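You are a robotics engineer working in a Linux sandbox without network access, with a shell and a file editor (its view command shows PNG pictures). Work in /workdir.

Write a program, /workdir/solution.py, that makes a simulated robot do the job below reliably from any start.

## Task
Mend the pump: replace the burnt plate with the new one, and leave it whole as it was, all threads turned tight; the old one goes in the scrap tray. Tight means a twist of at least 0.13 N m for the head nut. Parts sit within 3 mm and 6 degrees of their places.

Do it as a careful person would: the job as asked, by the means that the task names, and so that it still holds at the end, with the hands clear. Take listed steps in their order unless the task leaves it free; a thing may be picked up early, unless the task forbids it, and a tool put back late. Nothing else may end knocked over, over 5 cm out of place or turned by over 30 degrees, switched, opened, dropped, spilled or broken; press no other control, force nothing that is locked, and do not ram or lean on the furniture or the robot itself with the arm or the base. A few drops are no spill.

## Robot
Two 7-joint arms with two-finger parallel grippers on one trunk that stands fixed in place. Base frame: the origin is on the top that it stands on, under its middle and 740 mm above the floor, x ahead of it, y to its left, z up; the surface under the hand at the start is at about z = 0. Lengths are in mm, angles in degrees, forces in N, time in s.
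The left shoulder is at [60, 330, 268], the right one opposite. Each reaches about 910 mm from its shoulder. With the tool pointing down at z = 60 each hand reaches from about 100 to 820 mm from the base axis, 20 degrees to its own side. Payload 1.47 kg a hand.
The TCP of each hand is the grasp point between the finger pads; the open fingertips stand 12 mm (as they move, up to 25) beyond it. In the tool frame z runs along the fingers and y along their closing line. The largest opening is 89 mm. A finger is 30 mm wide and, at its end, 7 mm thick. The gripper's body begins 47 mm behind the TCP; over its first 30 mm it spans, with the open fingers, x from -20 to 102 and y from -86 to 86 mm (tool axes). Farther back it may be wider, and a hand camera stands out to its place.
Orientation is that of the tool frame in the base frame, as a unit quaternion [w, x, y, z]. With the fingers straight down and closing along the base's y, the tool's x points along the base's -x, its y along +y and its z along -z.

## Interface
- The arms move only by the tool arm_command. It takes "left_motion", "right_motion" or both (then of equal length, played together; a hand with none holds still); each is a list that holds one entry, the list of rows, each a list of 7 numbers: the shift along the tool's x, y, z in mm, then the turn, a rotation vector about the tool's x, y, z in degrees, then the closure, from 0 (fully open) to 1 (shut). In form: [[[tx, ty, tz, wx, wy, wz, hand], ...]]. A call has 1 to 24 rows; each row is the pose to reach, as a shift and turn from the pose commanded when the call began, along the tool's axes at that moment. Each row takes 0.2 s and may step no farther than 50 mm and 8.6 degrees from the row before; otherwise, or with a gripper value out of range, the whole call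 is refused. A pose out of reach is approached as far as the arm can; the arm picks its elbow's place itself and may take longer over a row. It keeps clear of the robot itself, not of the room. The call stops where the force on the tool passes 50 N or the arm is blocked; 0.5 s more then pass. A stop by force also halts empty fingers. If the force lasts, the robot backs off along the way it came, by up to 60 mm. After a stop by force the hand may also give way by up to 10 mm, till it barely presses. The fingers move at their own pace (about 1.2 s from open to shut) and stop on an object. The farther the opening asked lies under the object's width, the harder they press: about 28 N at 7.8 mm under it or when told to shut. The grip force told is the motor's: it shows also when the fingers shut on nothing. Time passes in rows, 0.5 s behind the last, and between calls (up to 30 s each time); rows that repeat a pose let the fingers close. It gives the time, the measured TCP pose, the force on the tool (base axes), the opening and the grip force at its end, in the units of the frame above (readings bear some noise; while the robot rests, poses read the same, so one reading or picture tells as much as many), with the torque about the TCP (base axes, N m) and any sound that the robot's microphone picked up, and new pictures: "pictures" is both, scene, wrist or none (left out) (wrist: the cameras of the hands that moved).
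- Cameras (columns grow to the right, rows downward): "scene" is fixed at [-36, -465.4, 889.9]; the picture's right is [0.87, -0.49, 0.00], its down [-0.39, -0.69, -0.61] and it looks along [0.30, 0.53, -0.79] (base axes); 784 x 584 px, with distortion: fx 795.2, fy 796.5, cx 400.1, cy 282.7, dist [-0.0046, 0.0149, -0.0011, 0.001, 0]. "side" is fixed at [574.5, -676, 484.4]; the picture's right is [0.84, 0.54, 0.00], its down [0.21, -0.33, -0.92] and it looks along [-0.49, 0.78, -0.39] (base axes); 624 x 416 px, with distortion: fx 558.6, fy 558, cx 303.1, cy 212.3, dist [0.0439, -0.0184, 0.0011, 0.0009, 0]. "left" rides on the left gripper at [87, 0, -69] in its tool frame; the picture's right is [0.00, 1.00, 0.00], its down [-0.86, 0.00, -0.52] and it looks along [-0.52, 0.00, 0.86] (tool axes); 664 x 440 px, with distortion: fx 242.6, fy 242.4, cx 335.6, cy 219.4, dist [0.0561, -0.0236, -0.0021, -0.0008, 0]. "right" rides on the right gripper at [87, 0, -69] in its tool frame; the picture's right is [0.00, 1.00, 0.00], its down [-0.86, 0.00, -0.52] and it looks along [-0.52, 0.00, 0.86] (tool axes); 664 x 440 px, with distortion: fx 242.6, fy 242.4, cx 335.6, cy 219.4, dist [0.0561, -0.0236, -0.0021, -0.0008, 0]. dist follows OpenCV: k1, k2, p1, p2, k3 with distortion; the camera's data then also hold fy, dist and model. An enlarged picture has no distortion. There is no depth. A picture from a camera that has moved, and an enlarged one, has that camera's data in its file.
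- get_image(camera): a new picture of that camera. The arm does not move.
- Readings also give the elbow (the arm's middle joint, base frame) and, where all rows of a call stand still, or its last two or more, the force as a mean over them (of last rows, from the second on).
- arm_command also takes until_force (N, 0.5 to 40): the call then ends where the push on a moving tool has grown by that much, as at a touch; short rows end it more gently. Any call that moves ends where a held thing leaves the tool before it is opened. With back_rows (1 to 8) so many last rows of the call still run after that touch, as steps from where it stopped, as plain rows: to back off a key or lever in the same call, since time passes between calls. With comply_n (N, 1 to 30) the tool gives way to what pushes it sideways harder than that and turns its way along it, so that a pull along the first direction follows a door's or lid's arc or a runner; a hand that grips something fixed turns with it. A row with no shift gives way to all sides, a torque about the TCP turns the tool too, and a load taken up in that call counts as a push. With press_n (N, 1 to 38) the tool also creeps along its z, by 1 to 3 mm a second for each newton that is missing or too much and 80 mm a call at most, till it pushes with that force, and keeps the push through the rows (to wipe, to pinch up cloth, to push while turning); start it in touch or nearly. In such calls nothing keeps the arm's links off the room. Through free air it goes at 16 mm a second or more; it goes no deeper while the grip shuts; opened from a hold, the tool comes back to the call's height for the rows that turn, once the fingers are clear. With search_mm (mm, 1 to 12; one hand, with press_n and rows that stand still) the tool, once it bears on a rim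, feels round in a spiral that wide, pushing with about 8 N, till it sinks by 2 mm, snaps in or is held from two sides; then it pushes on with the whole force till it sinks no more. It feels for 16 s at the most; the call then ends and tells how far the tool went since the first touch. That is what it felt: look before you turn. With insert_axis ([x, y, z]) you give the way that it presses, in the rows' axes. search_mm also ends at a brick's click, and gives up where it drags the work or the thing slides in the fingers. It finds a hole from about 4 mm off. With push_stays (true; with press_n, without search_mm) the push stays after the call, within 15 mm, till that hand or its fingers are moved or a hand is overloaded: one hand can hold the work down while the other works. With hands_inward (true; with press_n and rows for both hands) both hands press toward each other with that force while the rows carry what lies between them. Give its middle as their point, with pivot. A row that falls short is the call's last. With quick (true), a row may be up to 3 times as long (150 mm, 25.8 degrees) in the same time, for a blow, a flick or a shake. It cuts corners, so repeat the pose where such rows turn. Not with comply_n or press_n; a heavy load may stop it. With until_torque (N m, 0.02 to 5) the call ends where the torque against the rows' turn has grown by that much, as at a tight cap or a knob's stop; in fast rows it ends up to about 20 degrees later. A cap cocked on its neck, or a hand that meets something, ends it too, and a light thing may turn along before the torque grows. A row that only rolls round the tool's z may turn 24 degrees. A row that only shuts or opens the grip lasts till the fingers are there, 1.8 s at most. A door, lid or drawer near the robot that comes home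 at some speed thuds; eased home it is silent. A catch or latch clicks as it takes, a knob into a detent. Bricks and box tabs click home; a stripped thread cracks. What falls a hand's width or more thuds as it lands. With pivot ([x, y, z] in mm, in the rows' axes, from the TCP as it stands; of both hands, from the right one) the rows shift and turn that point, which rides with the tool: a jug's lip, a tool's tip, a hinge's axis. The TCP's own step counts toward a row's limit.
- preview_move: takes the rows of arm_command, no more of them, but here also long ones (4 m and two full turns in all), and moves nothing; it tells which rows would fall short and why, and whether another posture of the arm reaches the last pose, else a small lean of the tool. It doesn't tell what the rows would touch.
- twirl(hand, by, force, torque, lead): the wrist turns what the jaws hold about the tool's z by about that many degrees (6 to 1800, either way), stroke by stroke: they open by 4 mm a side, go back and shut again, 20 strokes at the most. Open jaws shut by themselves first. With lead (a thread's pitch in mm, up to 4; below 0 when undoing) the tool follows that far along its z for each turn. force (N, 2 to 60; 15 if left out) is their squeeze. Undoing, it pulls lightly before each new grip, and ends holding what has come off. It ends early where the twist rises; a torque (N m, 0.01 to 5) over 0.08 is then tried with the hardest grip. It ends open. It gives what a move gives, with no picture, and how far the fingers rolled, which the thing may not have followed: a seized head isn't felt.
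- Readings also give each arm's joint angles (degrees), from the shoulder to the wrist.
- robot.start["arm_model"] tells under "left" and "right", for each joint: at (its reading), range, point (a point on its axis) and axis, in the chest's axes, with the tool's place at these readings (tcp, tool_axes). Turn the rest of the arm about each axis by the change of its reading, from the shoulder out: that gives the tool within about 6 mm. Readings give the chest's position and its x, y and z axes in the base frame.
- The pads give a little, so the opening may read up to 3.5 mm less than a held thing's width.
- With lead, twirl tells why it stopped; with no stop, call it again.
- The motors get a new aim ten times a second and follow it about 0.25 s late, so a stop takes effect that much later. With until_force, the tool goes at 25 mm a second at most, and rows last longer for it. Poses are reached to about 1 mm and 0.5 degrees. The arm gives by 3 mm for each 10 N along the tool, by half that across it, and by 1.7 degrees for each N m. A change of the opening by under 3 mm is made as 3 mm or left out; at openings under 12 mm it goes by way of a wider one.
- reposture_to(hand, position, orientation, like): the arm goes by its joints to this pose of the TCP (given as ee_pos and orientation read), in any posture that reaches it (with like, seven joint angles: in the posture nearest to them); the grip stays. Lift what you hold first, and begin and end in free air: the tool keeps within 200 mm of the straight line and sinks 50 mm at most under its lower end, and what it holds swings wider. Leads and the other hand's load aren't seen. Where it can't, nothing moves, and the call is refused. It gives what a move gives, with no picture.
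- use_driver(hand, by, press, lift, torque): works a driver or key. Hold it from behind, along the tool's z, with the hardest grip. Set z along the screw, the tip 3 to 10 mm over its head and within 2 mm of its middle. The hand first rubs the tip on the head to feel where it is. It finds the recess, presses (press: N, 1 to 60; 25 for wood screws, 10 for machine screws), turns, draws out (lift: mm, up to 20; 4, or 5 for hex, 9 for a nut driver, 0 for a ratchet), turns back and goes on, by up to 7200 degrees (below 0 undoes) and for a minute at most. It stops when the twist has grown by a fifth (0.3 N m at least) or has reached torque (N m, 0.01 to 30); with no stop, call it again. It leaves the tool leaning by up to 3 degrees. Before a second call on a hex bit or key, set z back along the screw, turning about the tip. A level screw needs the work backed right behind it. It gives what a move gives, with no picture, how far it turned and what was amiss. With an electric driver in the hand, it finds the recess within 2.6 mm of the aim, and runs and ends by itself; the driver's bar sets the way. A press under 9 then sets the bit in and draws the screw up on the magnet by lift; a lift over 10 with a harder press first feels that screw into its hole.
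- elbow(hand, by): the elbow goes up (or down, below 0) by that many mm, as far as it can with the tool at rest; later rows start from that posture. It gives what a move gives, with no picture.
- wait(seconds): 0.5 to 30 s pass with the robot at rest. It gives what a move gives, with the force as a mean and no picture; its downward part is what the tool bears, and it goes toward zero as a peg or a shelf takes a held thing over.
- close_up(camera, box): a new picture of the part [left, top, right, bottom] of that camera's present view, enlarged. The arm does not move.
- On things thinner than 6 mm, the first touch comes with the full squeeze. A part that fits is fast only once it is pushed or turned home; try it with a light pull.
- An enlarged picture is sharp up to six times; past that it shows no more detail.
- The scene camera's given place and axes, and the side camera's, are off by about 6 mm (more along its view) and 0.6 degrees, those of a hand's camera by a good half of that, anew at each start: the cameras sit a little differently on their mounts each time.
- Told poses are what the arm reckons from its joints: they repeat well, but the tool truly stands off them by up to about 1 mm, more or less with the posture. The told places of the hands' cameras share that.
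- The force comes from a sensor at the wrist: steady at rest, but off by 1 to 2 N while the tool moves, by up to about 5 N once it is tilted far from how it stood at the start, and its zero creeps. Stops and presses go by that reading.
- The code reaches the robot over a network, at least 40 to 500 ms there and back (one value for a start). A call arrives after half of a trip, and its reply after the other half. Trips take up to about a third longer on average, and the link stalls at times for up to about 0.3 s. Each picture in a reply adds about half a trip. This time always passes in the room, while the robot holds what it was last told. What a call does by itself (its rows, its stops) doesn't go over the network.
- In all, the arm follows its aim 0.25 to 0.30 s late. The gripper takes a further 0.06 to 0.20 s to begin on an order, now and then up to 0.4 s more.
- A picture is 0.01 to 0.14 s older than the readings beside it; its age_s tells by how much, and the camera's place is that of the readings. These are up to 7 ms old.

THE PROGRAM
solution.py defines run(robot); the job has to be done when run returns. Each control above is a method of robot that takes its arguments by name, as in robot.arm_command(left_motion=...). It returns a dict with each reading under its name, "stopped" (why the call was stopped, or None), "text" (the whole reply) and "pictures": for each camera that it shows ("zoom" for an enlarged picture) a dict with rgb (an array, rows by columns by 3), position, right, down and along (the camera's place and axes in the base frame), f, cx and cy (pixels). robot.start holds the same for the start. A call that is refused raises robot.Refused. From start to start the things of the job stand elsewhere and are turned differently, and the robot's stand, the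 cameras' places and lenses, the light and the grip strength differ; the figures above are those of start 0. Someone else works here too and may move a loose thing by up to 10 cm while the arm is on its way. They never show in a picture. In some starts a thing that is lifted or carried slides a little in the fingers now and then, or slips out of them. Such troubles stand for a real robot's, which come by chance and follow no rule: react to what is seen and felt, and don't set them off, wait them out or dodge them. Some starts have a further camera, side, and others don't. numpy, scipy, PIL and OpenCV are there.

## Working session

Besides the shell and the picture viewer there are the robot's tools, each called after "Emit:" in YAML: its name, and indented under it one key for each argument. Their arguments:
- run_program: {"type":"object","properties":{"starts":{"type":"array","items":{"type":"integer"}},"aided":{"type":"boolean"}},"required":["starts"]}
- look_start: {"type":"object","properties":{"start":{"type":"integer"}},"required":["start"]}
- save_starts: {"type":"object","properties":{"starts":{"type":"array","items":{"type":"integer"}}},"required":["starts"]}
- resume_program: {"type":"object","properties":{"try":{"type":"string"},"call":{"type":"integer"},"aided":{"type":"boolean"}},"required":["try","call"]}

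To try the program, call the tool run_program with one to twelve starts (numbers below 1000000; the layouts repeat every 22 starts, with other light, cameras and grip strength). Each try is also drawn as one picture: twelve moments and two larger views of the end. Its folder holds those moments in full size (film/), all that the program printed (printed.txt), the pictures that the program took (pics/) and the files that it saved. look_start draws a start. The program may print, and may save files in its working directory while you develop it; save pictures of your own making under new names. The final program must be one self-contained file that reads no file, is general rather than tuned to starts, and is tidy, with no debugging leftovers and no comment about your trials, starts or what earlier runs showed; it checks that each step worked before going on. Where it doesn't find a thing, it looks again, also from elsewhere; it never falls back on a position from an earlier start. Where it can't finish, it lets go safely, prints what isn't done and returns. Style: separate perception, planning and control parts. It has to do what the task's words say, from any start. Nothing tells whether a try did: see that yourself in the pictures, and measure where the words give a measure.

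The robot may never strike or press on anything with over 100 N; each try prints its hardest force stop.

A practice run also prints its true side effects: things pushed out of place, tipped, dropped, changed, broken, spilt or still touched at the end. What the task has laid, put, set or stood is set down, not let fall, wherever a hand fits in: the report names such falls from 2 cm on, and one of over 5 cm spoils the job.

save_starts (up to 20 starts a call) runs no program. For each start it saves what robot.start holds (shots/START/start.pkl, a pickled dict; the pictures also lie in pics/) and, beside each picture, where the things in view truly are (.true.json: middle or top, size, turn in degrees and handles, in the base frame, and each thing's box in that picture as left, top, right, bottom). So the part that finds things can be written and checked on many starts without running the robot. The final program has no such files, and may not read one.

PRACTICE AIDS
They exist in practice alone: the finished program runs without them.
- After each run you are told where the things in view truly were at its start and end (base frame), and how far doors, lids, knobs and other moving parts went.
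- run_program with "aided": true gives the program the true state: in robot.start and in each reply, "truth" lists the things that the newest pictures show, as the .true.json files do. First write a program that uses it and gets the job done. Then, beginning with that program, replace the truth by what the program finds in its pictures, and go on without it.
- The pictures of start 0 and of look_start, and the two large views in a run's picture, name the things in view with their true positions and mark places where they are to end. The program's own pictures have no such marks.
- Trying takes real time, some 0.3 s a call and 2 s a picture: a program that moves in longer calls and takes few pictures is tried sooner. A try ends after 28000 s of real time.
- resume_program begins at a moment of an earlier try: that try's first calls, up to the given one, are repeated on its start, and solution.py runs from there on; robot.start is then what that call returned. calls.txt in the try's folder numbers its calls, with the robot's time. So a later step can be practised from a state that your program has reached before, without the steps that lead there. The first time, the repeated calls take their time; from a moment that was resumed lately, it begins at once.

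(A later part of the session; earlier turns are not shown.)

View /workdir/view/b.png

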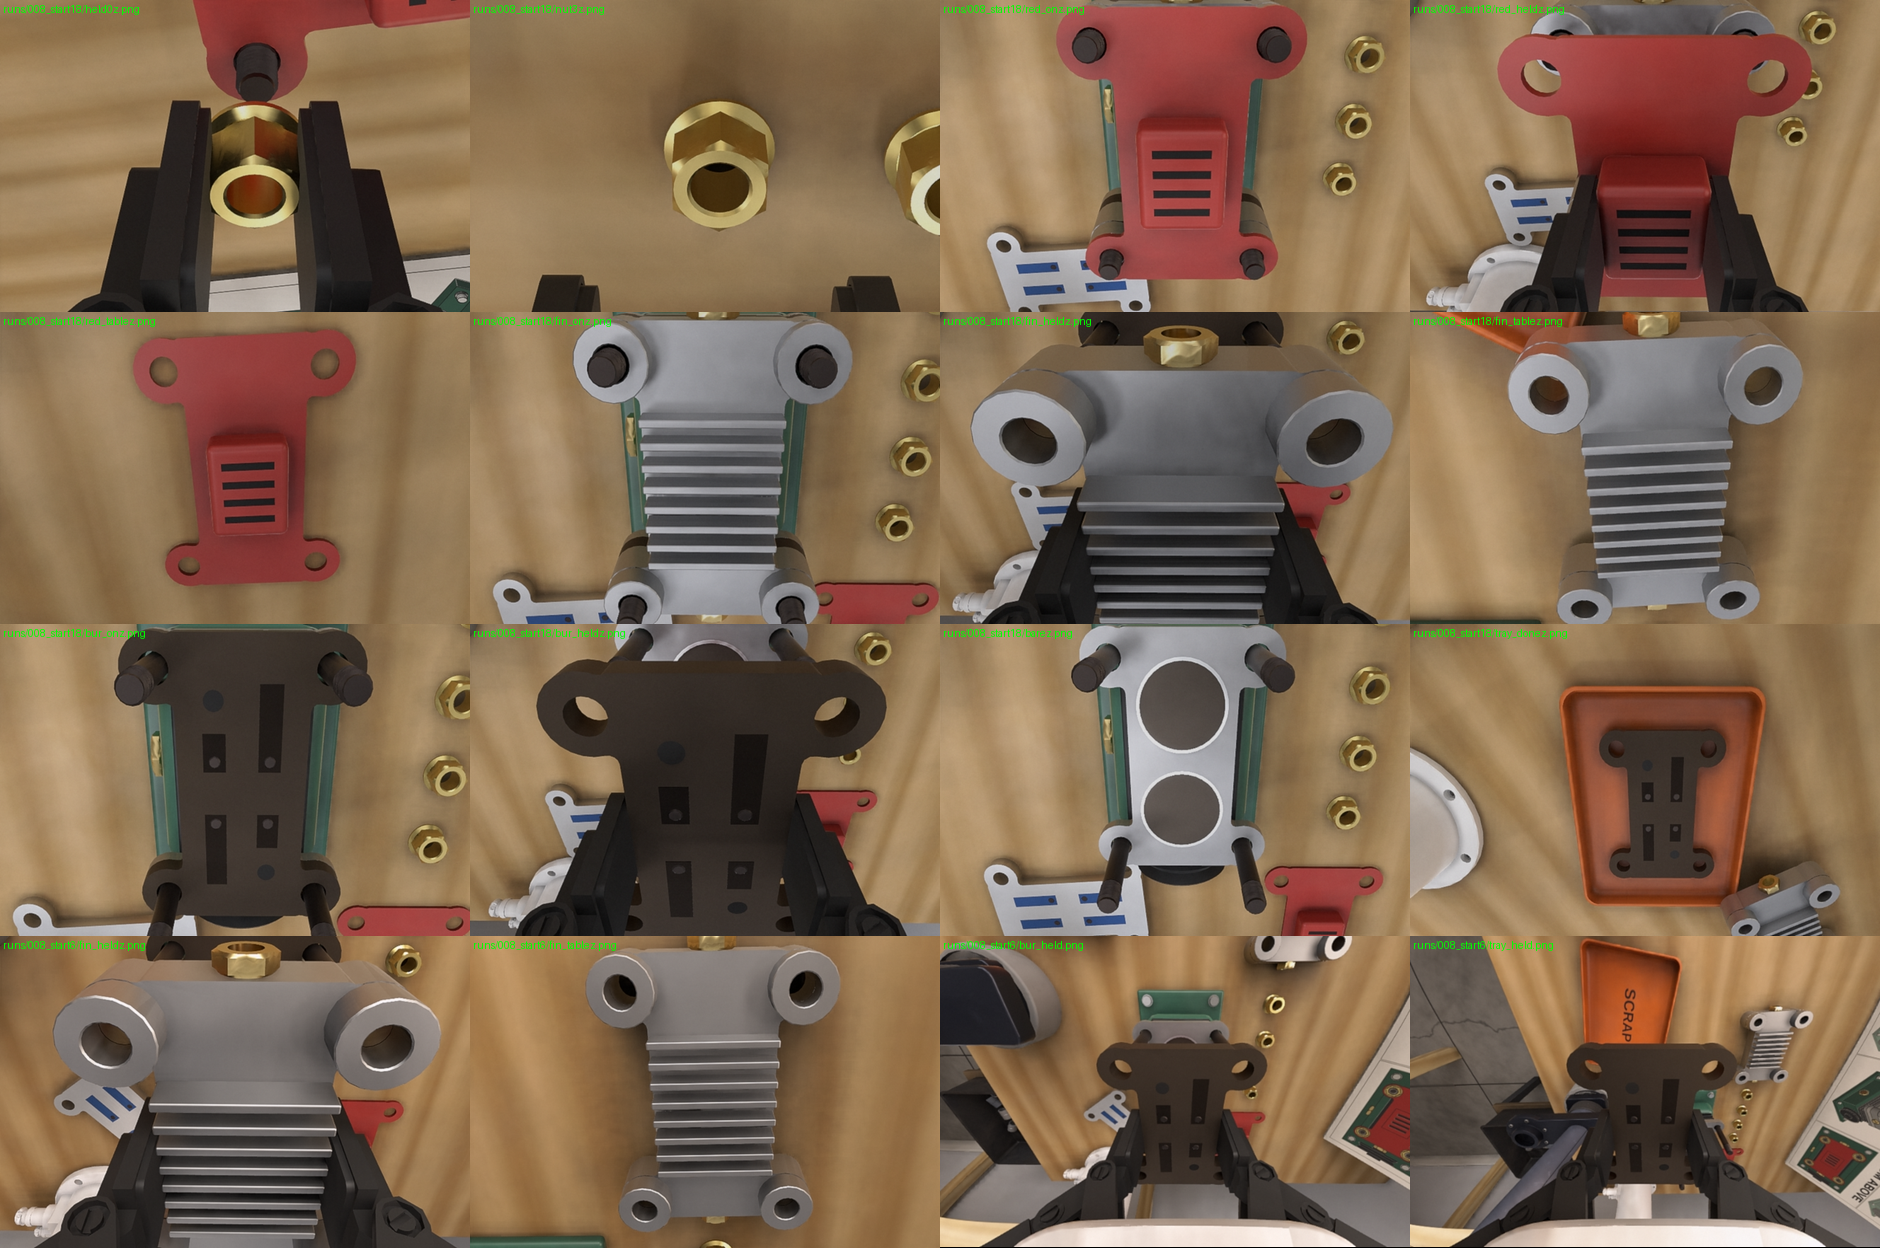

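```bash
cd /workdir && ls && ls dev tools runs | head -80 && cat dev/xlib.py dev/ylib.py
```

```text
dev
pics
runs
shots
solution.py
start0
tools
view
dev:
e1.py
e2.py
e3.py
e4.py
e5.py
e6.py
xlib.py
ylib.py

runs:
003_start0
004_start0
005_start0
006_start0
007_start0
007_start1
007_start10
007_start11
007_start14
007_start18
007_start2
007_start21
007_start3
007_start5
007_start6
007_start7
008_start1
008_start18
008_start21
008_start6

tools:
mont.py
summ.py
import math, pickle, json, time
import numpy as np, cv2
from scipy.spatial.transform import Rotation as Rot
np.set_printoptions(precision=2, suppress=True, linewidth=200)
def quat_R(q): return Rot.from_quat([q[1],q[2],q[3],q[0]]).as_matrix()
def R_quat(R):
    x,y,z,w=Rot.from_matrix(R).as_quat(); return [float(w),float(x),float(y),float(z)]
DOWN=np.diag([-1.,1,-1])
def down(yaw,pitch=0):
    return Rot.from_euler('z',yaw,degrees=True).as_matrix()@DOWN@Rot.from_euler('y',pitch,degrees=True).as_matrix()
class X:
    def __init__(s,robot):
        s.r=robot; s.last=robot.start; s.cl={'left':0.,'right':0.}; s.n=0
    def pose(s,h): return np.array(s.last[h+'_ee_pos']),quat_R(s.last[h+'_orientation'])
    def show(s,h,tag=''):
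        r=s.last; p,R=s.pose(h)
        print(tag,'t',r['t'],'p',p,'yaw %.1f'%math.degrees(math.atan2(-R[1,0],-R[0,0])),'F',r[h+'_force'],'T',r[h+'_torque'],'w',r[h+'_width'],'gf',r[h+'_gripper_force'],'J',r[h+'_joint angles'],'stop',r['stopped'])
        extra=[l for l in r['text'].split('\n') if not l.startswith(('t:','left_','right_','chest'))]
        if extra: print('    ',extra)
    def cmd(s,h,rows,**k):
        s.last=s.r.arm_command(**{h+'_motion':[[[float(v) for v in r] for r in rows]]},**k); s.cl[h]=rows[-1][6]; return s.last
    def move(s,h,p=None,R=None,cl=None,step=40,astep=8,**k):
        for it in range(8):
            p0,R0=s.pose(h)
            p1=p0 if p is None else np.array(p,float); R1=R0 if R is None else R
            p=p1;R=R1
            d=R0.T@(p1-p0); w=Rot.from_matrix(R0.T@R1).as_rotvec(degrees=True)
            n=max(1,math.ceil(np.linalg.norm(d)/step),math.ceil(np.linalg.norm(w)/astep))
            c=s.cl[h] if cl is None else cl
            rows=[list(d*i/n)+list(w*i/n)+[c] for i in range(1,min(n,24)+1)]
            s.cmd(h,rows,**k)
            if n<=24 or s.last['stopped']: break
        s.show(h,'move'); return s.last
    def grip(s,h,w):
        s.cmd(h,[[0]*6+[min(1,max(0,1-w/89.))]]); s.show(h,'grip')
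    def pic(s,cam,name,box=None):
        r=s.r.get_image(camera=cam) if box is None else s.r.close_up(camera=cam,box=[int(b) for b in box])
        P=r['pictures'][cam if box is None else 'zoom']
        cv2.imwrite(name+'.png',P['rgb'][...,::-1]); pickle.dump((P,r.get('truth')),open(name+'.pkl','wb'))
        print(name,P['rgb'].shape,P['f'],P['cx'],P['cy'],P['position'])
        return P
def proj(P,X):
    d=np.atleast_2d(X)-P['position']; z=d@P['along']; x=d@P['right']/z; y=d@P['down']/z
    k=P.get('dist',[0]*5); r2=x*x+y*y; g=1+k[0]*r2+k[1]*r2*r2
    xd=x*g+2*k[2]*x*y+k[3]*(r2+2*x*x); yd=y*g+k[2]*(r2+2*y*y)+2*k[3]*x*y
    return np.c_[xd*P['f']+P['cx'],yd*P.get('fy',P['f'])+P['cy']]
def boxof(P,c,half):
    c=np.array(c,float); pts=[c+np.array([a,b,d])*half for a in(-1,1) for b in(-1,1) for d in(-1,1)]
    u=proj(P,pts); H,W=P['rgb'].shape[:2]
    return [max(0,u[:,0].min()),max(0,u[:,1].min()),min(W,u[:,0].max()),min(H,u[:,1].max())]
def wrap(a): return (a+180)%360-180
def frame(hd): return Rot.from_euler('z',hd,degrees=True).as_matrix()@np.diag([1.,-1,-1])
class Y(X):
    def __init__(s,robot):
        super().__init__(robot)
        s.base={'left':np.array([60,330.]),'right':np.array([60,-330.])}; s.sg={'left':1,'right':-1}
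        for h in s.cl: s.cl[h]=1-s.last[h+'_width']/89 if s.last[h+'_gripper_force']<5 else 1
    def show(s,h,tag=''):
        r=s.last; p,R=s.pose(h)
        extra=[l for l in r['text'].split('\n') if not l.startswith(('t:','left_','right_','chest')) and 'joints allow' not in l]
        print(tag,'t',r['t'],'p',p,'hd %.1f psi %.0f'%(s.hd(h),s.psi(h)),'F',r[h+'_force'],'T',r[h+'_torque'],'w',r[h+'_width'],'gf',r[h+'_gripper_force'],'J',np.round(r[h+'_joint angles']).astype(int),'el',np.round(r[h+'_elbow']).astype(int),[e[:150] for e in extra] or '')
    def hd(s,h): R=s.pose(h)[1]; return math.degrees(math.atan2(R[1,0],R[0,0]))
    def az(s,h,p): d=np.array(p[:2])-s.base[h]; return math.degrees(math.atan2(d[1],d[0]))
    def psi(s,h):
        j=s.sg[h]*s.last[h+'_joint angles'][6]; return j+wrap(s.hd(h)-s.az(h,s.pose(h)[0])-j)
    def path(s,h,pts,start=None):
        p=s.pose(h)[0]; hd=s.az(h,p)+s.psi(h); out=[]
        for q,psi in pts:
            q=np.array(q,float); h1=s.az(h,q)+psi
            n=max(1,math.ceil(np.linalg.norm(q-p)/42),math.ceil(abs(h1-hd)/7.8))
            out+=[(p+(q-p)*i/n,hd+(h1-hd)*i/n) for i in range(1,n+1)]
            p,hd=q,h1
        return out
    def rows(s,h,poses,c):
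        p0,R0=s.pose(h); 
        return [list(R0.T@(p-p0))+list(Rot.from_matrix(R0.T@frame(a)).as_rotvec(degrees=True))+[c] for p,a in poses]
    def go(s,h,q,psi=None,hd=None,cl=None,fine=0,**k):
        if psi is None: psi=s.psi(h) if hd is None else wrap(hd-s.az(h,q))
        P=s.path(h,[(q,psi)]); c=s.cl[h] if cl is None else cl
        for i in range(0,len(P),20):
            s.cmd(h,s.rows(h,P[i:i+20],c),**k)
            if s.last['stopped']: break
        s.show(h,'go')
        for i in range(fine):
            s.cmd(h,s.rows(h,P[-1:],c)); s.show(h,'  fine')
    def preview(s,h,rows):
        return s.r.preview_move(**{h+'_motion':[[[float(v) for v in r] for r in rows]]})['text']
    def truth(s,name):
        return [t for t in s.r.start['truth'] if t['name']==name]
```

```bash
cd /workdir && cat dev/e6.py && cat tools/mont.py && cat shots/0/*.true.json 2>/dev/null | head -5; ls shots/0 shots/0/pics
```

```text
import sys
def cw(w): return 1-w/89.
def tr(x,name,cam='scene'):
    return [(t['centre'],t['yaw'],t['tilt']) for t in x.r.get_image(camera=cam)['truth'] if t['name']==name]
def look(x,h,name,c,half):
    P=x.pic(h,name); x.pic(h,name+'z',boxof(P,c,np.array(half))); pickle.dump(x.pose(h),open(name+'.pose','wb'))
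def undo(x,h,n,span):
    x.go(h,[n[0],n[1],200],-span/2,cl=cw(30)); x.go(h,[n[0],n[1],154.5],until_force=6,) 
    z=154.5
    for k in range(20):
        F0=np.array(x.last[h+'_force'])
        m=math.ceil(span/24)
        lead=1.5*span/360
        rows=[[0,0,0,0,0,0,cw(8)],[0,0,-lead,0,0,0,cw(8)]]+[[0,0,-lead,0,0,-span*i/m,cw(8)] for i in range(1,m+1)]+[[0,0,-lead-1.5,0,0,-span,cw(8)]]*3
        x.cmd(h,rows); x.show(h,'undo%d'%k); z+=lead
        if x.last[h+'_force'][2]-F0[2]>-1.5:
            x.cmd(h,[[0,0,-i,0,0,0,cw(8)] for i in (1,2,3,4)],until_force=4); x.show(h,'  pull')
            if not x.last['stopped']: break
        p,R=x.pose(h); d=R.T@(np.array([n[0],n[1],z])-p); d[2]=1.5
        rows=[[0,0,1.5,0,0,0,cw(8)],[0,0,1.5,0,0,0,cw(27)]]+[[0,0,1.5,0,0,span*i/m,cw(27)] for i in range(1,m+1)]
        x.cmd(h,rows); x.show(h,'  back')
        p,R=x.pose(h)
        if np.abs(p-[n[0],n[1],z]).max()>0.8: x.go(h,[n[0],n[1],z])
    p,R=x.pose(h); x.go(h,p+[0,0,12],until_force=6)
def run(robot):
    sys.stdout=open('log.txt','w',buffering=1)
    x=Y(robot); h='right'
    pump=np.array(x.truth('red air shroud')[0]['centre']); px,py=pump[:2]
    x.go('left',[330,130,400],0); x.go('left',[300,480,400],0)
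    p=x.pose(h)[0]; x.go(h,[p[0],p[1],390],0); x.go(h,[px+30,py,250],0)
    nuts=[np.array([px+a,py+b]) for a in(33,-33) for b in(-47,47)]
    for i,n in enumerate(nuts):
        undo(x,h,n,240 if np.linalg.norm(n-x.base[h])>135 else 120)
        p,R=x.pose(h); look(x,h,'held%d'%i,p-[0,0,25],[20,20,22])
        x.go(h,[n[0],n[1],200],0)
        s=np.array([px+115,py-60+42*i]); x.go(h,[s[0],s[1],200],hd=0); x.go(h,[s[0],s[1],36]); x.go(h,[s[0],s[1],20],until_force=3)
        x.grip(h,30); x.go(h,[s[0],s[1],80]); look(x,h,'nut%d'%i,[s[0],s[1],8],[30,30,8]); print(tr(x,'head nut',h)); x.go(h,[s[0],s[1],200])
    hd=90 if x.az(h,pump)>0 else -90
    u=np.array([0,np.sign(hd),0])
    tray=x.truth('scrap')[0]
    for name,zt,zp,w,s in (('red air shroud',153,122,55,[px+110,py-165]),('finned cylinder head',119,90,76,[px+115,py+165]),('burnt plate',103.5,80,76,None)):
        k=name[:3]
        x.go(h,np.array([px,py,235])-15*u,hd=hd,cl=0); look(x,h,k+'_on',[px,py,zp+10],[50,62,15])
        x.go(h,[px,py,200],hd=hd,cl=cw(w)); x.go(h,[px,py,zt+25]); x.go(h,[px,py,zt],until_force=6); x.grip(h,0)
        look(x,h,k+'_grip',[px,py+20*u[1],zp+10],[50,45,15])
        x.go(h,[px,py,zt+20],until_force=15)
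        x.go(h,[px,py,zt+150-zp],until_force=15); x.last=robot.wait(seconds=0.5); x.show(h,'weigh')
        look(x,h,k+'_held',[px,py+10*u[1],150],[50,55,20]); print(tr(x,name,h))
        x.go(h,[px,py,220])
        if s is None: break
        x.go(h,[s[0],s[1],220],hd=hd); x.go(h,[s[0],s[1],zt-zp+8]); x.go(h,[s[0],s[1],zt-zp-5],until_force=4); x.grip(h,w)
        x.go(h,np.array([s[0],s[1],130])-15*u,cl=0); look(x,h,k+'_table',[s[0],s[1],15],[50,65,15]); print(tr(x,name,h))
        x.go(h,[s[0],s[1],235])
    s=tray['top']; x.go(h,[max(s[0],170),(s[1]+py)/2,240]); x.go(h,[s[0],s[1],240],hd=tray['yaw']+180)
    look(x,h,'tray_held',[s[0],s[1],10],[90,90,10])
    x.go(h,[s[0],s[1],36]); x.go(h,[s[0],s[1],15],until_force=4); x.grip(h,70); x.go(h,[s[0],s[1],200]); look(x,h,'tray_done',[s[0],s[1],10],[90,90,10])
    x.go(h,[max(s[0],170),(s[1]+py)/2,240],0)
    x.go(h,np.array([px,py,235])-15*u,hd=hd,cl=0); look(x,h,'bare',[px,py,110],[50,62,30])
    x.go(h,[330,py,380],hd=0); x.pic(h,'ov')
import sys
from PIL import Image, ImageDraw
out,cols,w=sys.argv[1],int(sys.argv[2]),int(sys.argv[3]); fs=sys.argv[4:]
ims=[Image.open(f).convert('RGB') for f in fs]
ims=[i.resize((w,int(i.height*w/i.width)),Image.LANCZOS) for i in ims]
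h=max(i.height for i in ims); rows=(len(ims)+cols-1)//cols
W=Image.new('RGB',(w*cols,h*rows))
for j,i in enumerate(ims):
    ImageDraw.Draw(i).text((3,3),'/'.join(fs[j].split('/')[-3:]),fill=(0,255,0))
    W.paste(i,((j%cols)*w,(j//cols)*h))
W.save(out)
shots/0:
pics
start.pkl

shots/0/pics:
000_left.json
000_left.png
000_left.true.json
000_right.json
000_right.png
000_right.true.json
000_scene.json
000_scene.png
000_scene.true.json
000_side.json
000_side.png
000_side.true.json
```

```bash
cd /workdir && cat shots/0/pics/000_scene.true.json | python3 -c "
import sys,json
d=json.load(sys.stdin)
for t in (d if isinstance(d,list) else d.get('things',d)): print(t)
"; python3 tools/mont.py view/a.png 2 780 runs/007_start0/ov_s.png runs/007_start0/ov_r0.png runs/007_start0/ov_r1.png runs/007_start0/ov_l0.png; ls runs/007_start0 runs/008_start18
```

```text
{'name': 'new plate', 'centre': [184.0, -221.0, 5.0], 'size': [119.0, 91.0, 10.0], 'yaw': -135.0, 'tilt': 0, 'foot_top_z': [0.0, 10.0], 'box': [436, 479, 515, 587]}
{'name': 'finned cylinder head', 'centre': [200.0, -70.0, 106.0], 'size': [130.0, 91.0, 32.0], 'yaw': -90.0, 'tilt': 0, 'foot_top_z': [90.0, 122.0], 'box': [354, 336, 470, 446]}
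{'name': 'red air shroud', 'centre': [200.0, -70.0, 133.0], 'size': [119.0, 91.0, 22.0], 'yaw': -90.0, 'tilt': 0, 'foot_top_z': [122.0, 144.0], 'box': [354, 325, 471, 433]}
{'name': 'head nut', 'centre': [167.0, -23.0, 133.0], 'size': [21.0, 21.0, 15.0], 'yaw': -90.0, 'tilt': 0, 'foot_top_z': [125.0, 140.0], 'box': [356, 341, 374, 363]}
{'name': 'head nut', 'centre': [233.0, -23.0, 133.0], 'size': [21.0, 21.0, 15.0], 'yaw': -90.0, 'tilt': 0, 'foot_top_z': [125.0, 140.0], 'box': [407, 317, 425, 339]}
{'name': 'head nut', 'centre': [167.0, -117.0, 133.0], 'size': [21.0, 21.0, 15.0], 'yaw': -90.0, 'tilt': 0, 'foot_top_z': [125.0, 140.0], 'box': [397, 406, 417, 429]}
{'name': 'head nut', 'centre': [233.0, -117.0, 133.0], 'size': [21.0, 21.0, 15.0], 'yaw': -90.0, 'tilt': 0, 'foot_top_z': [125.0, 140.0], 'box': [450, 379, 470, 402]}
{'name': 'burnt plate', 'centre': [200.0, -70.0, 85.0], 'size': [119.0, 91.0, 10.0], 'yaw': -90.0, 'tilt': 0, 'foot_top_z': [80.0, 90.0], 'box': [356, 350, 469, 450]}
{'name': 'scrap', 'top': [213.0, 283.0, 4.0], 'size': [164.0, 129.0], 'yaw': -104.0}
{'name': 'pump leaflet', 'centre': [468.0, 98.0, 133.0], 'size': [420.0, 193.0, 265.0], 'yaw': -78.0, 'tilt': 0, 'foot_top_z': [0.0, 265.0], 'box': [367, 11, 705, 384]}
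runs/007_start0:
cal0.pkl
cal0.png
cal1.pkl
cal1.png
cal2.pkl
cal2.png
calls.txt
calz0.pkl
calz0.png
calz1.pkl
calz1.png
calz2.pkl
calz2.png
film
film.png
ov_d.pkl
ov_d.png
ov_l0.pkl
ov_l0.png
ov_r0.pkl
ov_r0.png
ov_r1.pkl
ov_r1.png
ov_r2.pkl
ov_r2.png
ov_s.pkl
ov_s.png
pics
printed.txt
solution.py

runs/008_start18:
bare.pkl
bare.png
bare.pose
barez.pkl
barez.png
bur_grip.pkl
bur_grip.png
bur_grip.pose
bur_gripz.pkl
bur_gripz.png
bur_held.pkl
bur_held.png
bur_held.pose
bur_heldz.pkl
bur_heldz.png
bur_on.pkl
bur_on.png
bur_on.pose
bur_onz.pkl
bur_onz.png
calls.txt
film
film.png
fin_grip.pkl
fin_grip.png
fin_grip.pose
fin_gripz.pkl
fin_gripz.png
fin_held.pkl
fin_held.png
fin_held.pose
fin_heldz.pkl
fin_heldz.png
fin_on.pkl
fin_on.png
fin_on.pose
fin_onz.pkl
fin_onz.png
fin_table.pkl
fin_table.png
fin_table.pose
fin_tablez.pkl
fin_tablez.png
held0.pkl
held0.png
held0.pose
held0z.pkl
held0z.png
held1.pkl
held1.png
held1.pose
held1z.pkl
held1z.png
held2.pkl
held2.png
held2.pose
held2z.pkl
held2z.png
held3.pkl
held3.png
held3.pose
held3z.pkl
held3z.png
log.txt
nut0.pkl
nut0.png
nut0.pose
nut0z.pkl
nut0z.png
nut1.pkl
nut1.png
nut1.pose
nut1z.pkl
nut1z.png
nut2.pkl
nut2.png
nut2.pose
nut2z.pkl
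nut2z.png
nut3.pkl
nut3.png
nut3.pose
nut3z.pkl
nut3z.png
ov.pkl
ov.png
pics
printed.txt
red_grip.pkl
red_grip.png
red_grip.pose
red_gripz.pkl
red_gripz.png
red_held.pkl
red_held.png
red_held.pose
red_heldz.pkl
red_heldz.png
red_on.pkl
red_on.png
red_on.pose
red_onz.pkl
red_onz.png
red_table.pkl
red_table.png
red_table.pose
red_tablez.pkl
red_tablez.png
solution.py
tray_done.pkl
tray_done.png
tray_done.pose
tray_donez.pkl
tray_donez.png
tray_held.pkl
tray_held.png
tray_held.pose
tray_heldz.pkl
tray_heldz.png
```

View /workdir/view/a.png

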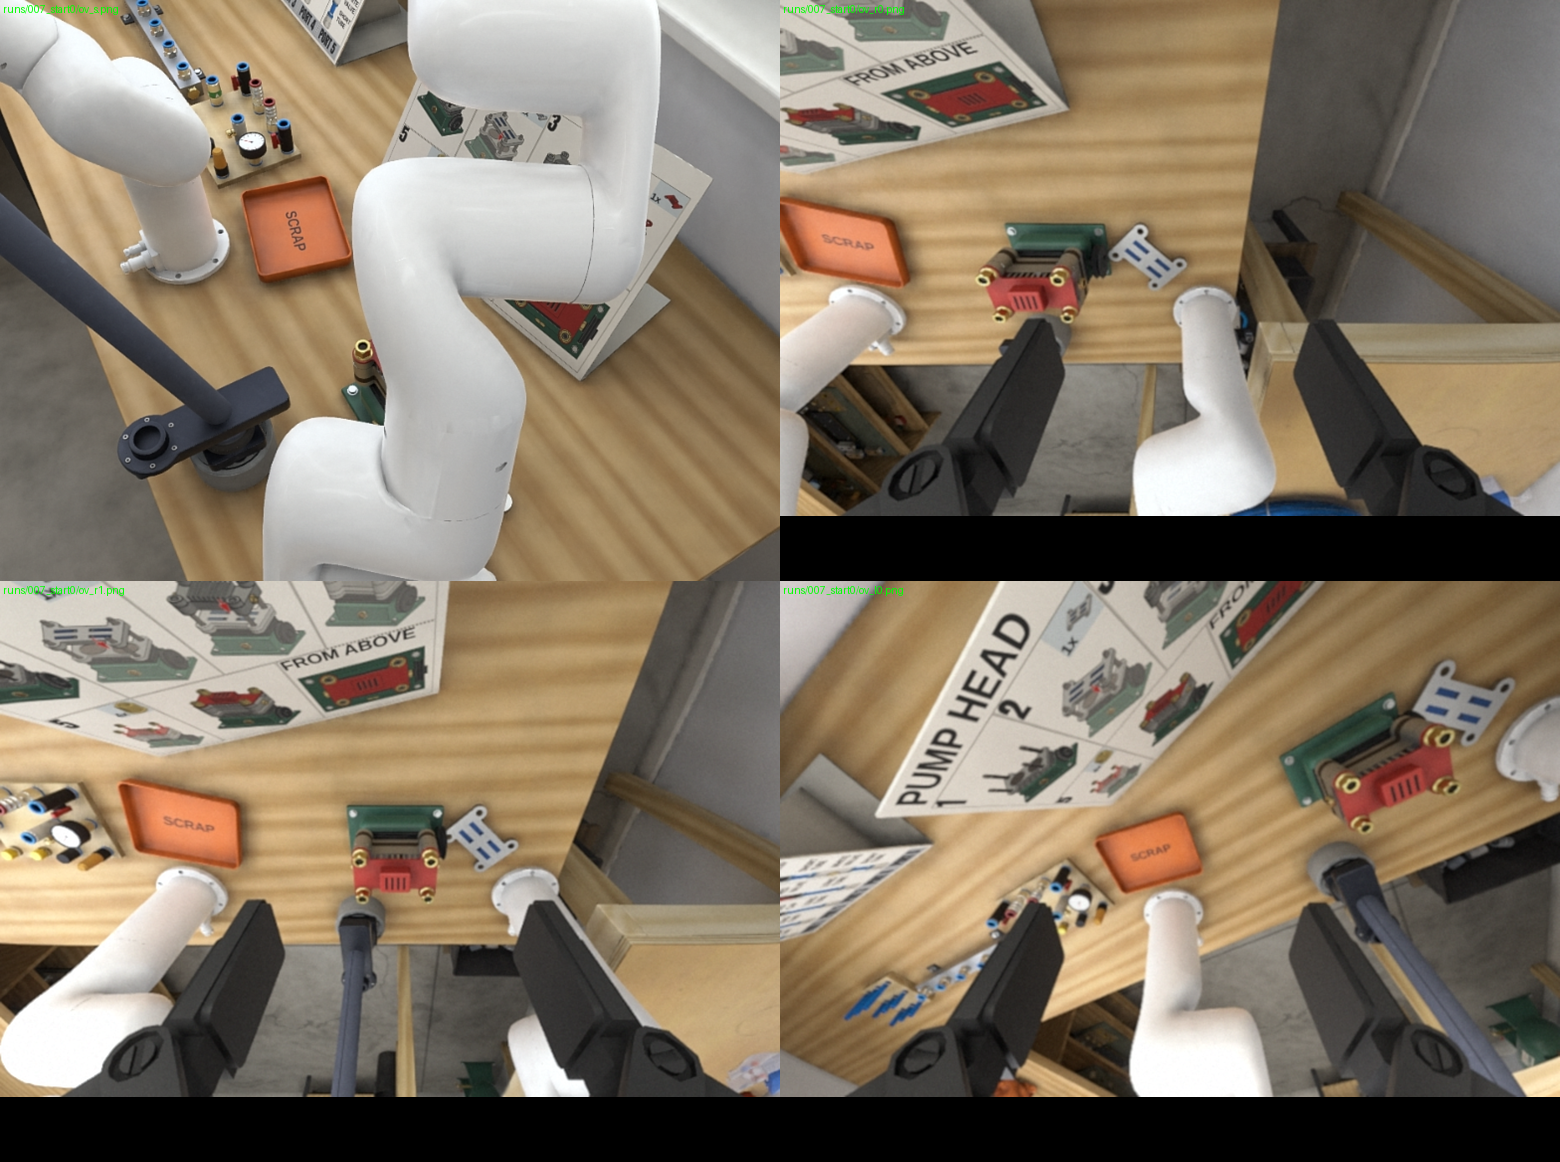

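```bash
cd /workdir && cat tools/summ.py | head -40; python3 - <<'E'
import json,glob,pickle,numpy as np
for s in range(22):
    T={}
    for f in glob.glob(f'shots/{s}/pics/*.true.json'):
        d=json.load(open(f))
        for t in (d if isinstance(d,list) else d.get('things',d)):
            T.setdefault(t['name'],t)
    st=pickle.load(open(f'shots/{s}/start.pkl','rb'))
    def g(n):
        if n not in T: return None
        t=T[n]; c=t.get('centre',t.get('top')); return (int(c[0]),int(c[1]),int(t['yaw']))
    print(s,'pump',g('red air shroud'),'plate',g('new plate'),'tray',g('scrap'),'leaf',g('pump leaflet'),'L',np.round(st['left_ee_pos']).astype(int),'R',np.round(st['right_ee_pos']).astype(int),'side' in st['pictures'],[n for n in T if n not in('red air shroud','new plate','scrap','pump leaflet','head nut','burnt plate','finned cylinder head')])
E
```

```text
import json,pickle,glob,numpy as np
from PIL import Image
for i in range(40):
    s=pickle.load(open(f'shots/{i}/start.pkl','rb'))
    T={}
    for f in glob.glob(f'shots/{i}/pics/*.true.json'):
        for t in json.load(open(f))['things']:
            T[(t['name'],tuple(t.get('centre',t.get('top'))))]=t
    print('==',i,s['left_ee_pos'],s['right_ee_pos'],s['left_orientation'],s['right_orientation'],'cam',s['pictures']['scene']['position'],list(s['pictures']))
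    if i<24:
      for k,t in sorted(T.items()):
        if 'nut' in k[0] and i>3: continue
        print('   ',k[0],k[1],t['size'],t['yaw'],t.get('tilt'))
0 pump (200, -70, -90) plate (184, -221, -135) tray (213, 283, -104) leaf (468, 98, -78) L [383  84 382] R [ 389 -250  351] True []
1 pump (200, -470, -90) plate (104, -653, -36) tray (170, -162, -80) leaf None L [316 -54 389] R [  68 -731  369] True ['red-handled valve', 'push-in gauge', 'push-in coupler', 'white flow valve', 'bronze silencer', 'black end cap']
2 pump (250, -420, -90) plate (138, -533, -85) tray (191, -170, -57) leaf (508, -235, -93) L [318 -38 406] R [  68 -730  325] True ['red-handled valve', 'push-in gauge', 'bronze silencer', 'push-in coupler', 'white flow valve', 'black end cap']
3 pump (250, -220, -90) plate (264, -390, -151) tray (138, 45, -85) leaf (525, -23, -71) L [319 -35 394] R [ 394 -442  416] True ['scrap tray']
4 pump (200, -470, -90) plate (173, -682, -101) tray (169, -179, -93) leaf None L [463  -9 338] R [  69 -731  380] True ['red-handled valve', 'push-in coupler', 'push-in gauge', 'white flow valve', 'bronze silencer']
5 pump (250, -220, -90) plate (218, -72, -103) tray (157, 134, -66) leaf (586, -259, -77) L [315 -60 393] R [ 389 -429  383] True []
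6 pump (200, -70, -90) plate (101, -196, 127) tray (83, 155, -101) leaf (573, -24, -91) L [385  68 347] R [ 276 -277  422] True []
7 pump (200, -470, -90) plate (321, -645, 104) tray (182, -203, -89) leaf (521, -257, -106) L [316 -51 370] R [  68 -730  324] True ['red-handled valve', 'push-in gauge', 'push-in coupler', 'white flow valve', 'bronze silencer']
8 pump (200, -170, -90) plate (344, -382, -114) tray (150, 159, -106) leaf (553, -190, -90) L [319 -31 389] R [ 434 -451  382] True []
9 pump (250, -220, -90) plate (342, -138, -53) tray (165, 139, -119) leaf (572, -57, -79) L [385 -70 363] R [ 430 -446  406] True []
10 pump (250, -220, -90) plate (197, -367, 64) tray (228, 115, -113) leaf (546, -66, -103) L [462 -30 351] R [ 330 -370  376] True ['scrap tray']
11 pump (250, -270, -90) plate (258, -471, 38) tray (207, 92, -125) leaf (507, -66, -107) L [388 -56 332] R [ 395 -449  322] True ['scrap tray', 'red-handled valve', 'push-in gauge']
12 pump (200, -120, -90) plate (318, -212, 82) tray (171, 144, -92) leaf (538, -69, -97) L [392 -15 382] R [ 337 -317  345] True []
13 pump (250, -220, -90) plate (368, -191, -58) tray (167, 55, -106) leaf (573, -77, -88) L [316 -56 409] R [ 372 -522  360] True ['scrap tray']
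14 pump (200, -170, -90) plate (269, -348, 173) tray (201, 109, -92) leaf (491, -39, -91) L [391 -29 322] R [ 378 -446  351] True ['scrap tray']
15 pump (200, -70, -90) plate (338, -218, -2) tray (217, 152, -92) leaf (559, 41, -94) L [462  23 380] R [ 331 -210  364] True []
16 pump (250, -220, -90) plate (372, -429, 137) tray (129, 142, -97) leaf (590, -156, -87) L [391 -19 423] R [ 345 -365  372] True []
17 pump (200, -70, -90) plate (270, -287, -31) tray (230, 232, -71) leaf (504, -22, -94) L [387  61 339] R [ 354 -297  330] True ['scrap tray']
18 pump (200, -70, -90) plate (113, -213, -176) tray (258, 245, -116) leaf (571, -38, -89) L [384  79 398] R [ 395 -241  334] True ['scrap tray']
19 pump (250, -220, -90) plate (272, -396, 25) tray (173, 144, -127) leaf (524, -110, -90) L [391 -12 417] R [ 412 -486  332] True []
20 pump (250, -220, -90) plate (270, -376, 50) tray (299, 127, -89) leaf (545, -81, -105) L [318 -30 389] R [ 399 -498  327] True ['scrap tray']
21 pump (200, -220, -90) plate (79, -189, 48) tray (251, 125, -70) leaf (528, -222, -81) L [315 -61 418] R [ 378 -464  423] True []
```

```bash
cd /workdir && python3 tools/mont.py view/a.png 4 480 runs/008_start18/{held0z,nut0z,red_onz,red_gripz,red_heldz,red_tablez,fin_onz,fin_heldz,fin_tablez,bur_onz,bur_heldz,barez}.png; grep -n "undo\|out of reach" runs/008_start1/log.txt | sed -n 20,34p | cut -c1-330
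```

```text
86:undo0 t 215.5 p [ 167.3 -516.7  156. ] hd 60.0 psi 120 F [0.3, -0.7, -1.4] T [0.0, -0.01, 0.02] w 17.3 gf 15.6 J [ -38  -56  -22  169  -20   67 -103] el [-121 -212  473] 
88:undo1 t 223.2 p [ 167.  -517.4  156.3] hd 60.3 psi 121 F [1.1, -1.0, -4.6] T [-0.09, 0.02, 0.02] w 16.7 gf 19.7 J [ -38  -56  -23  168  -20   67 -103] el [-122 -215  473] 
90:undo2 t 230.7 p [ 167.1 -517.2  157.5] hd 59.8 psi 120 F [0.6, -0.9, -2.2] T [0.0, 0.01, 0.03] w 16.7 gf 15.8 J [ -38  -56  -22  168  -20   67 -103] el [-122 -213  472] 
92:undo3 t 237.9 p [ 167.  -517.5  158.6] hd 60.6 psi 121 F [-1.5, -3.7, -5.1] T [-0.04, -0.01, 0.0] w 17.3 gf 19.7 J [ -37  -56  -23  168  -21   68 -102] el [-125 -216  471] 
94:undo4 t 245.1 p [ 167.  -517.7  159.3] hd 60.3 psi 121 F [-2.1, -3.0, -4.8] T [-0.08, 0.11, -0.02] w 16.7 gf 15.8 J [ -37  -56  -23  168  -21   68 -102] el [-126 -217  471] 
97:undo5 t 253.4 p [ 167.4 -516.3  160.3] hd 60.5 psi 121 F [4.7, -0.4, -0.9] T [0.0, -0.01, -0.01] w 16.7 gf 20.0 J [ -37  -57  -23  168  -20   68 -103] el [-127 -213  468] 
101:undo6 t 263.2 p [ 167.  -517.2  160.8] hd 60.1 psi 120 F [0.7, -1.1, -3.5] T [0.01, 0.0, 0.01] w 16.7 gf 15.9 J [ -37  -57  -23  168  -21   68 -102] el [-127 -214  468] 
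103:undo7 t 270.9 p [ 166.7 -517.3  161.9] hd 60.1 psi 120 F [0.8, -1.3, -5.1] T [0.02, 0.0, 0.02] w 16.7 gf 19.7 J [ -36  -57  -24  168  -21   68 -102] el [-130 -216  467] 
105:undo8 t 278.1 p [ 167.1 -517.8  164.9] hd 60.3 psi 121 F [-0.6, -0.3, -0.4] T [0.03, 0.03, 0.0] w 16.7 gf 15.4 J [ -36  -57  -24  167  -21   69 -102] el [-130 -216  467] 
120:go t 299.3 p [ 174.4 -424.   201.1] hd -154.3 psi -115 F [0.1, -0.4, 0.1] T [0.05, 0.02, -0.01] w 29.6 gf 0.1 J [-74 -83  23 168  23  95  85] el [  1 -50 350] ["right hand out of reach, approached as far as the arm can: row 1 (row 1: the arm would meet the robot's body; short by 7.0 mm and 6.0 degrees)"]
121:go t 300.1 p [ 174.4 -424.   201.1] hd -154.2 psi -115 F [0.1, -0.3, 0.1] T [0.05, 0.02, -0.01] w 29.6 gf 0.1 J [-74 -83  23 168  23  95  85] el [  1 -50 350] ["right hand out of reach, approached as far as the arm can: row 1 (row 1: the arm would meet the robot's body; short by 24.0 mm and 1.0 degrees)"]
122:undo0 t 301.7 p [ 173.9 -423.   201.1] hd -153.4 psi -114 F [0.1, -0.2, 0.2] T [0.04, 0.0, -0.01] w 7.2 gf 0.1 J [-74 -84  22 168  23  95  84] el [ -1 -50 349] ["right hand out of reach, approached as far as the arm can: row 3 (row 3: the arm would meet the robot's body; short by 0.0 mm and 23.0 degrees)"]
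127:go t 307.0 p [ 170.6 -423.3  208. ] hd -95.4 psi -55 F [0.1, -0.4, 0.1] T [0.05, 0.02, 0.0] w 7.2 gf 0.1 J [-77 -85  22 167  23  97  24] el [ 13 -46 342] ["right hand out of reach, approached as far as the arm can: row 9 (row 9: the arm would meet the robot's body; short by 2.0 mm and 9.0 degrees)"]
179:go t 359.0 p [ 315.3 -304.9  140.9] hd -89.8 psi -95 F [0.1, -0.3, 0.3] T [0.03, 0.01, -0.01] w 0.0 gf 16.8 J [ -84 -115   58  156   72  125   31] el [ 76 -50 169] ["right hand out of reach, approached as far as the arm can: row 3 (row 3: the arm would meet the robot's body; short by 31.0 mm and 0.0 degrees)"]
180:go t 359.8 p [ 315.4 -304.8  141.1] hd -89.8 psi -95 F [0.1, -0.2, 0.2] T [0.02, 0.01, -0.01] w 0.0 gf 16.9 J [ -84 -115   58  156   72  125   31] el [ 77 -50 169] ["right hand out of reach, approached as far as the arm can: row 1 (row 1: the arm would meet the robot's body; short by 39.0 mm and 0.0 degrees)"]
```

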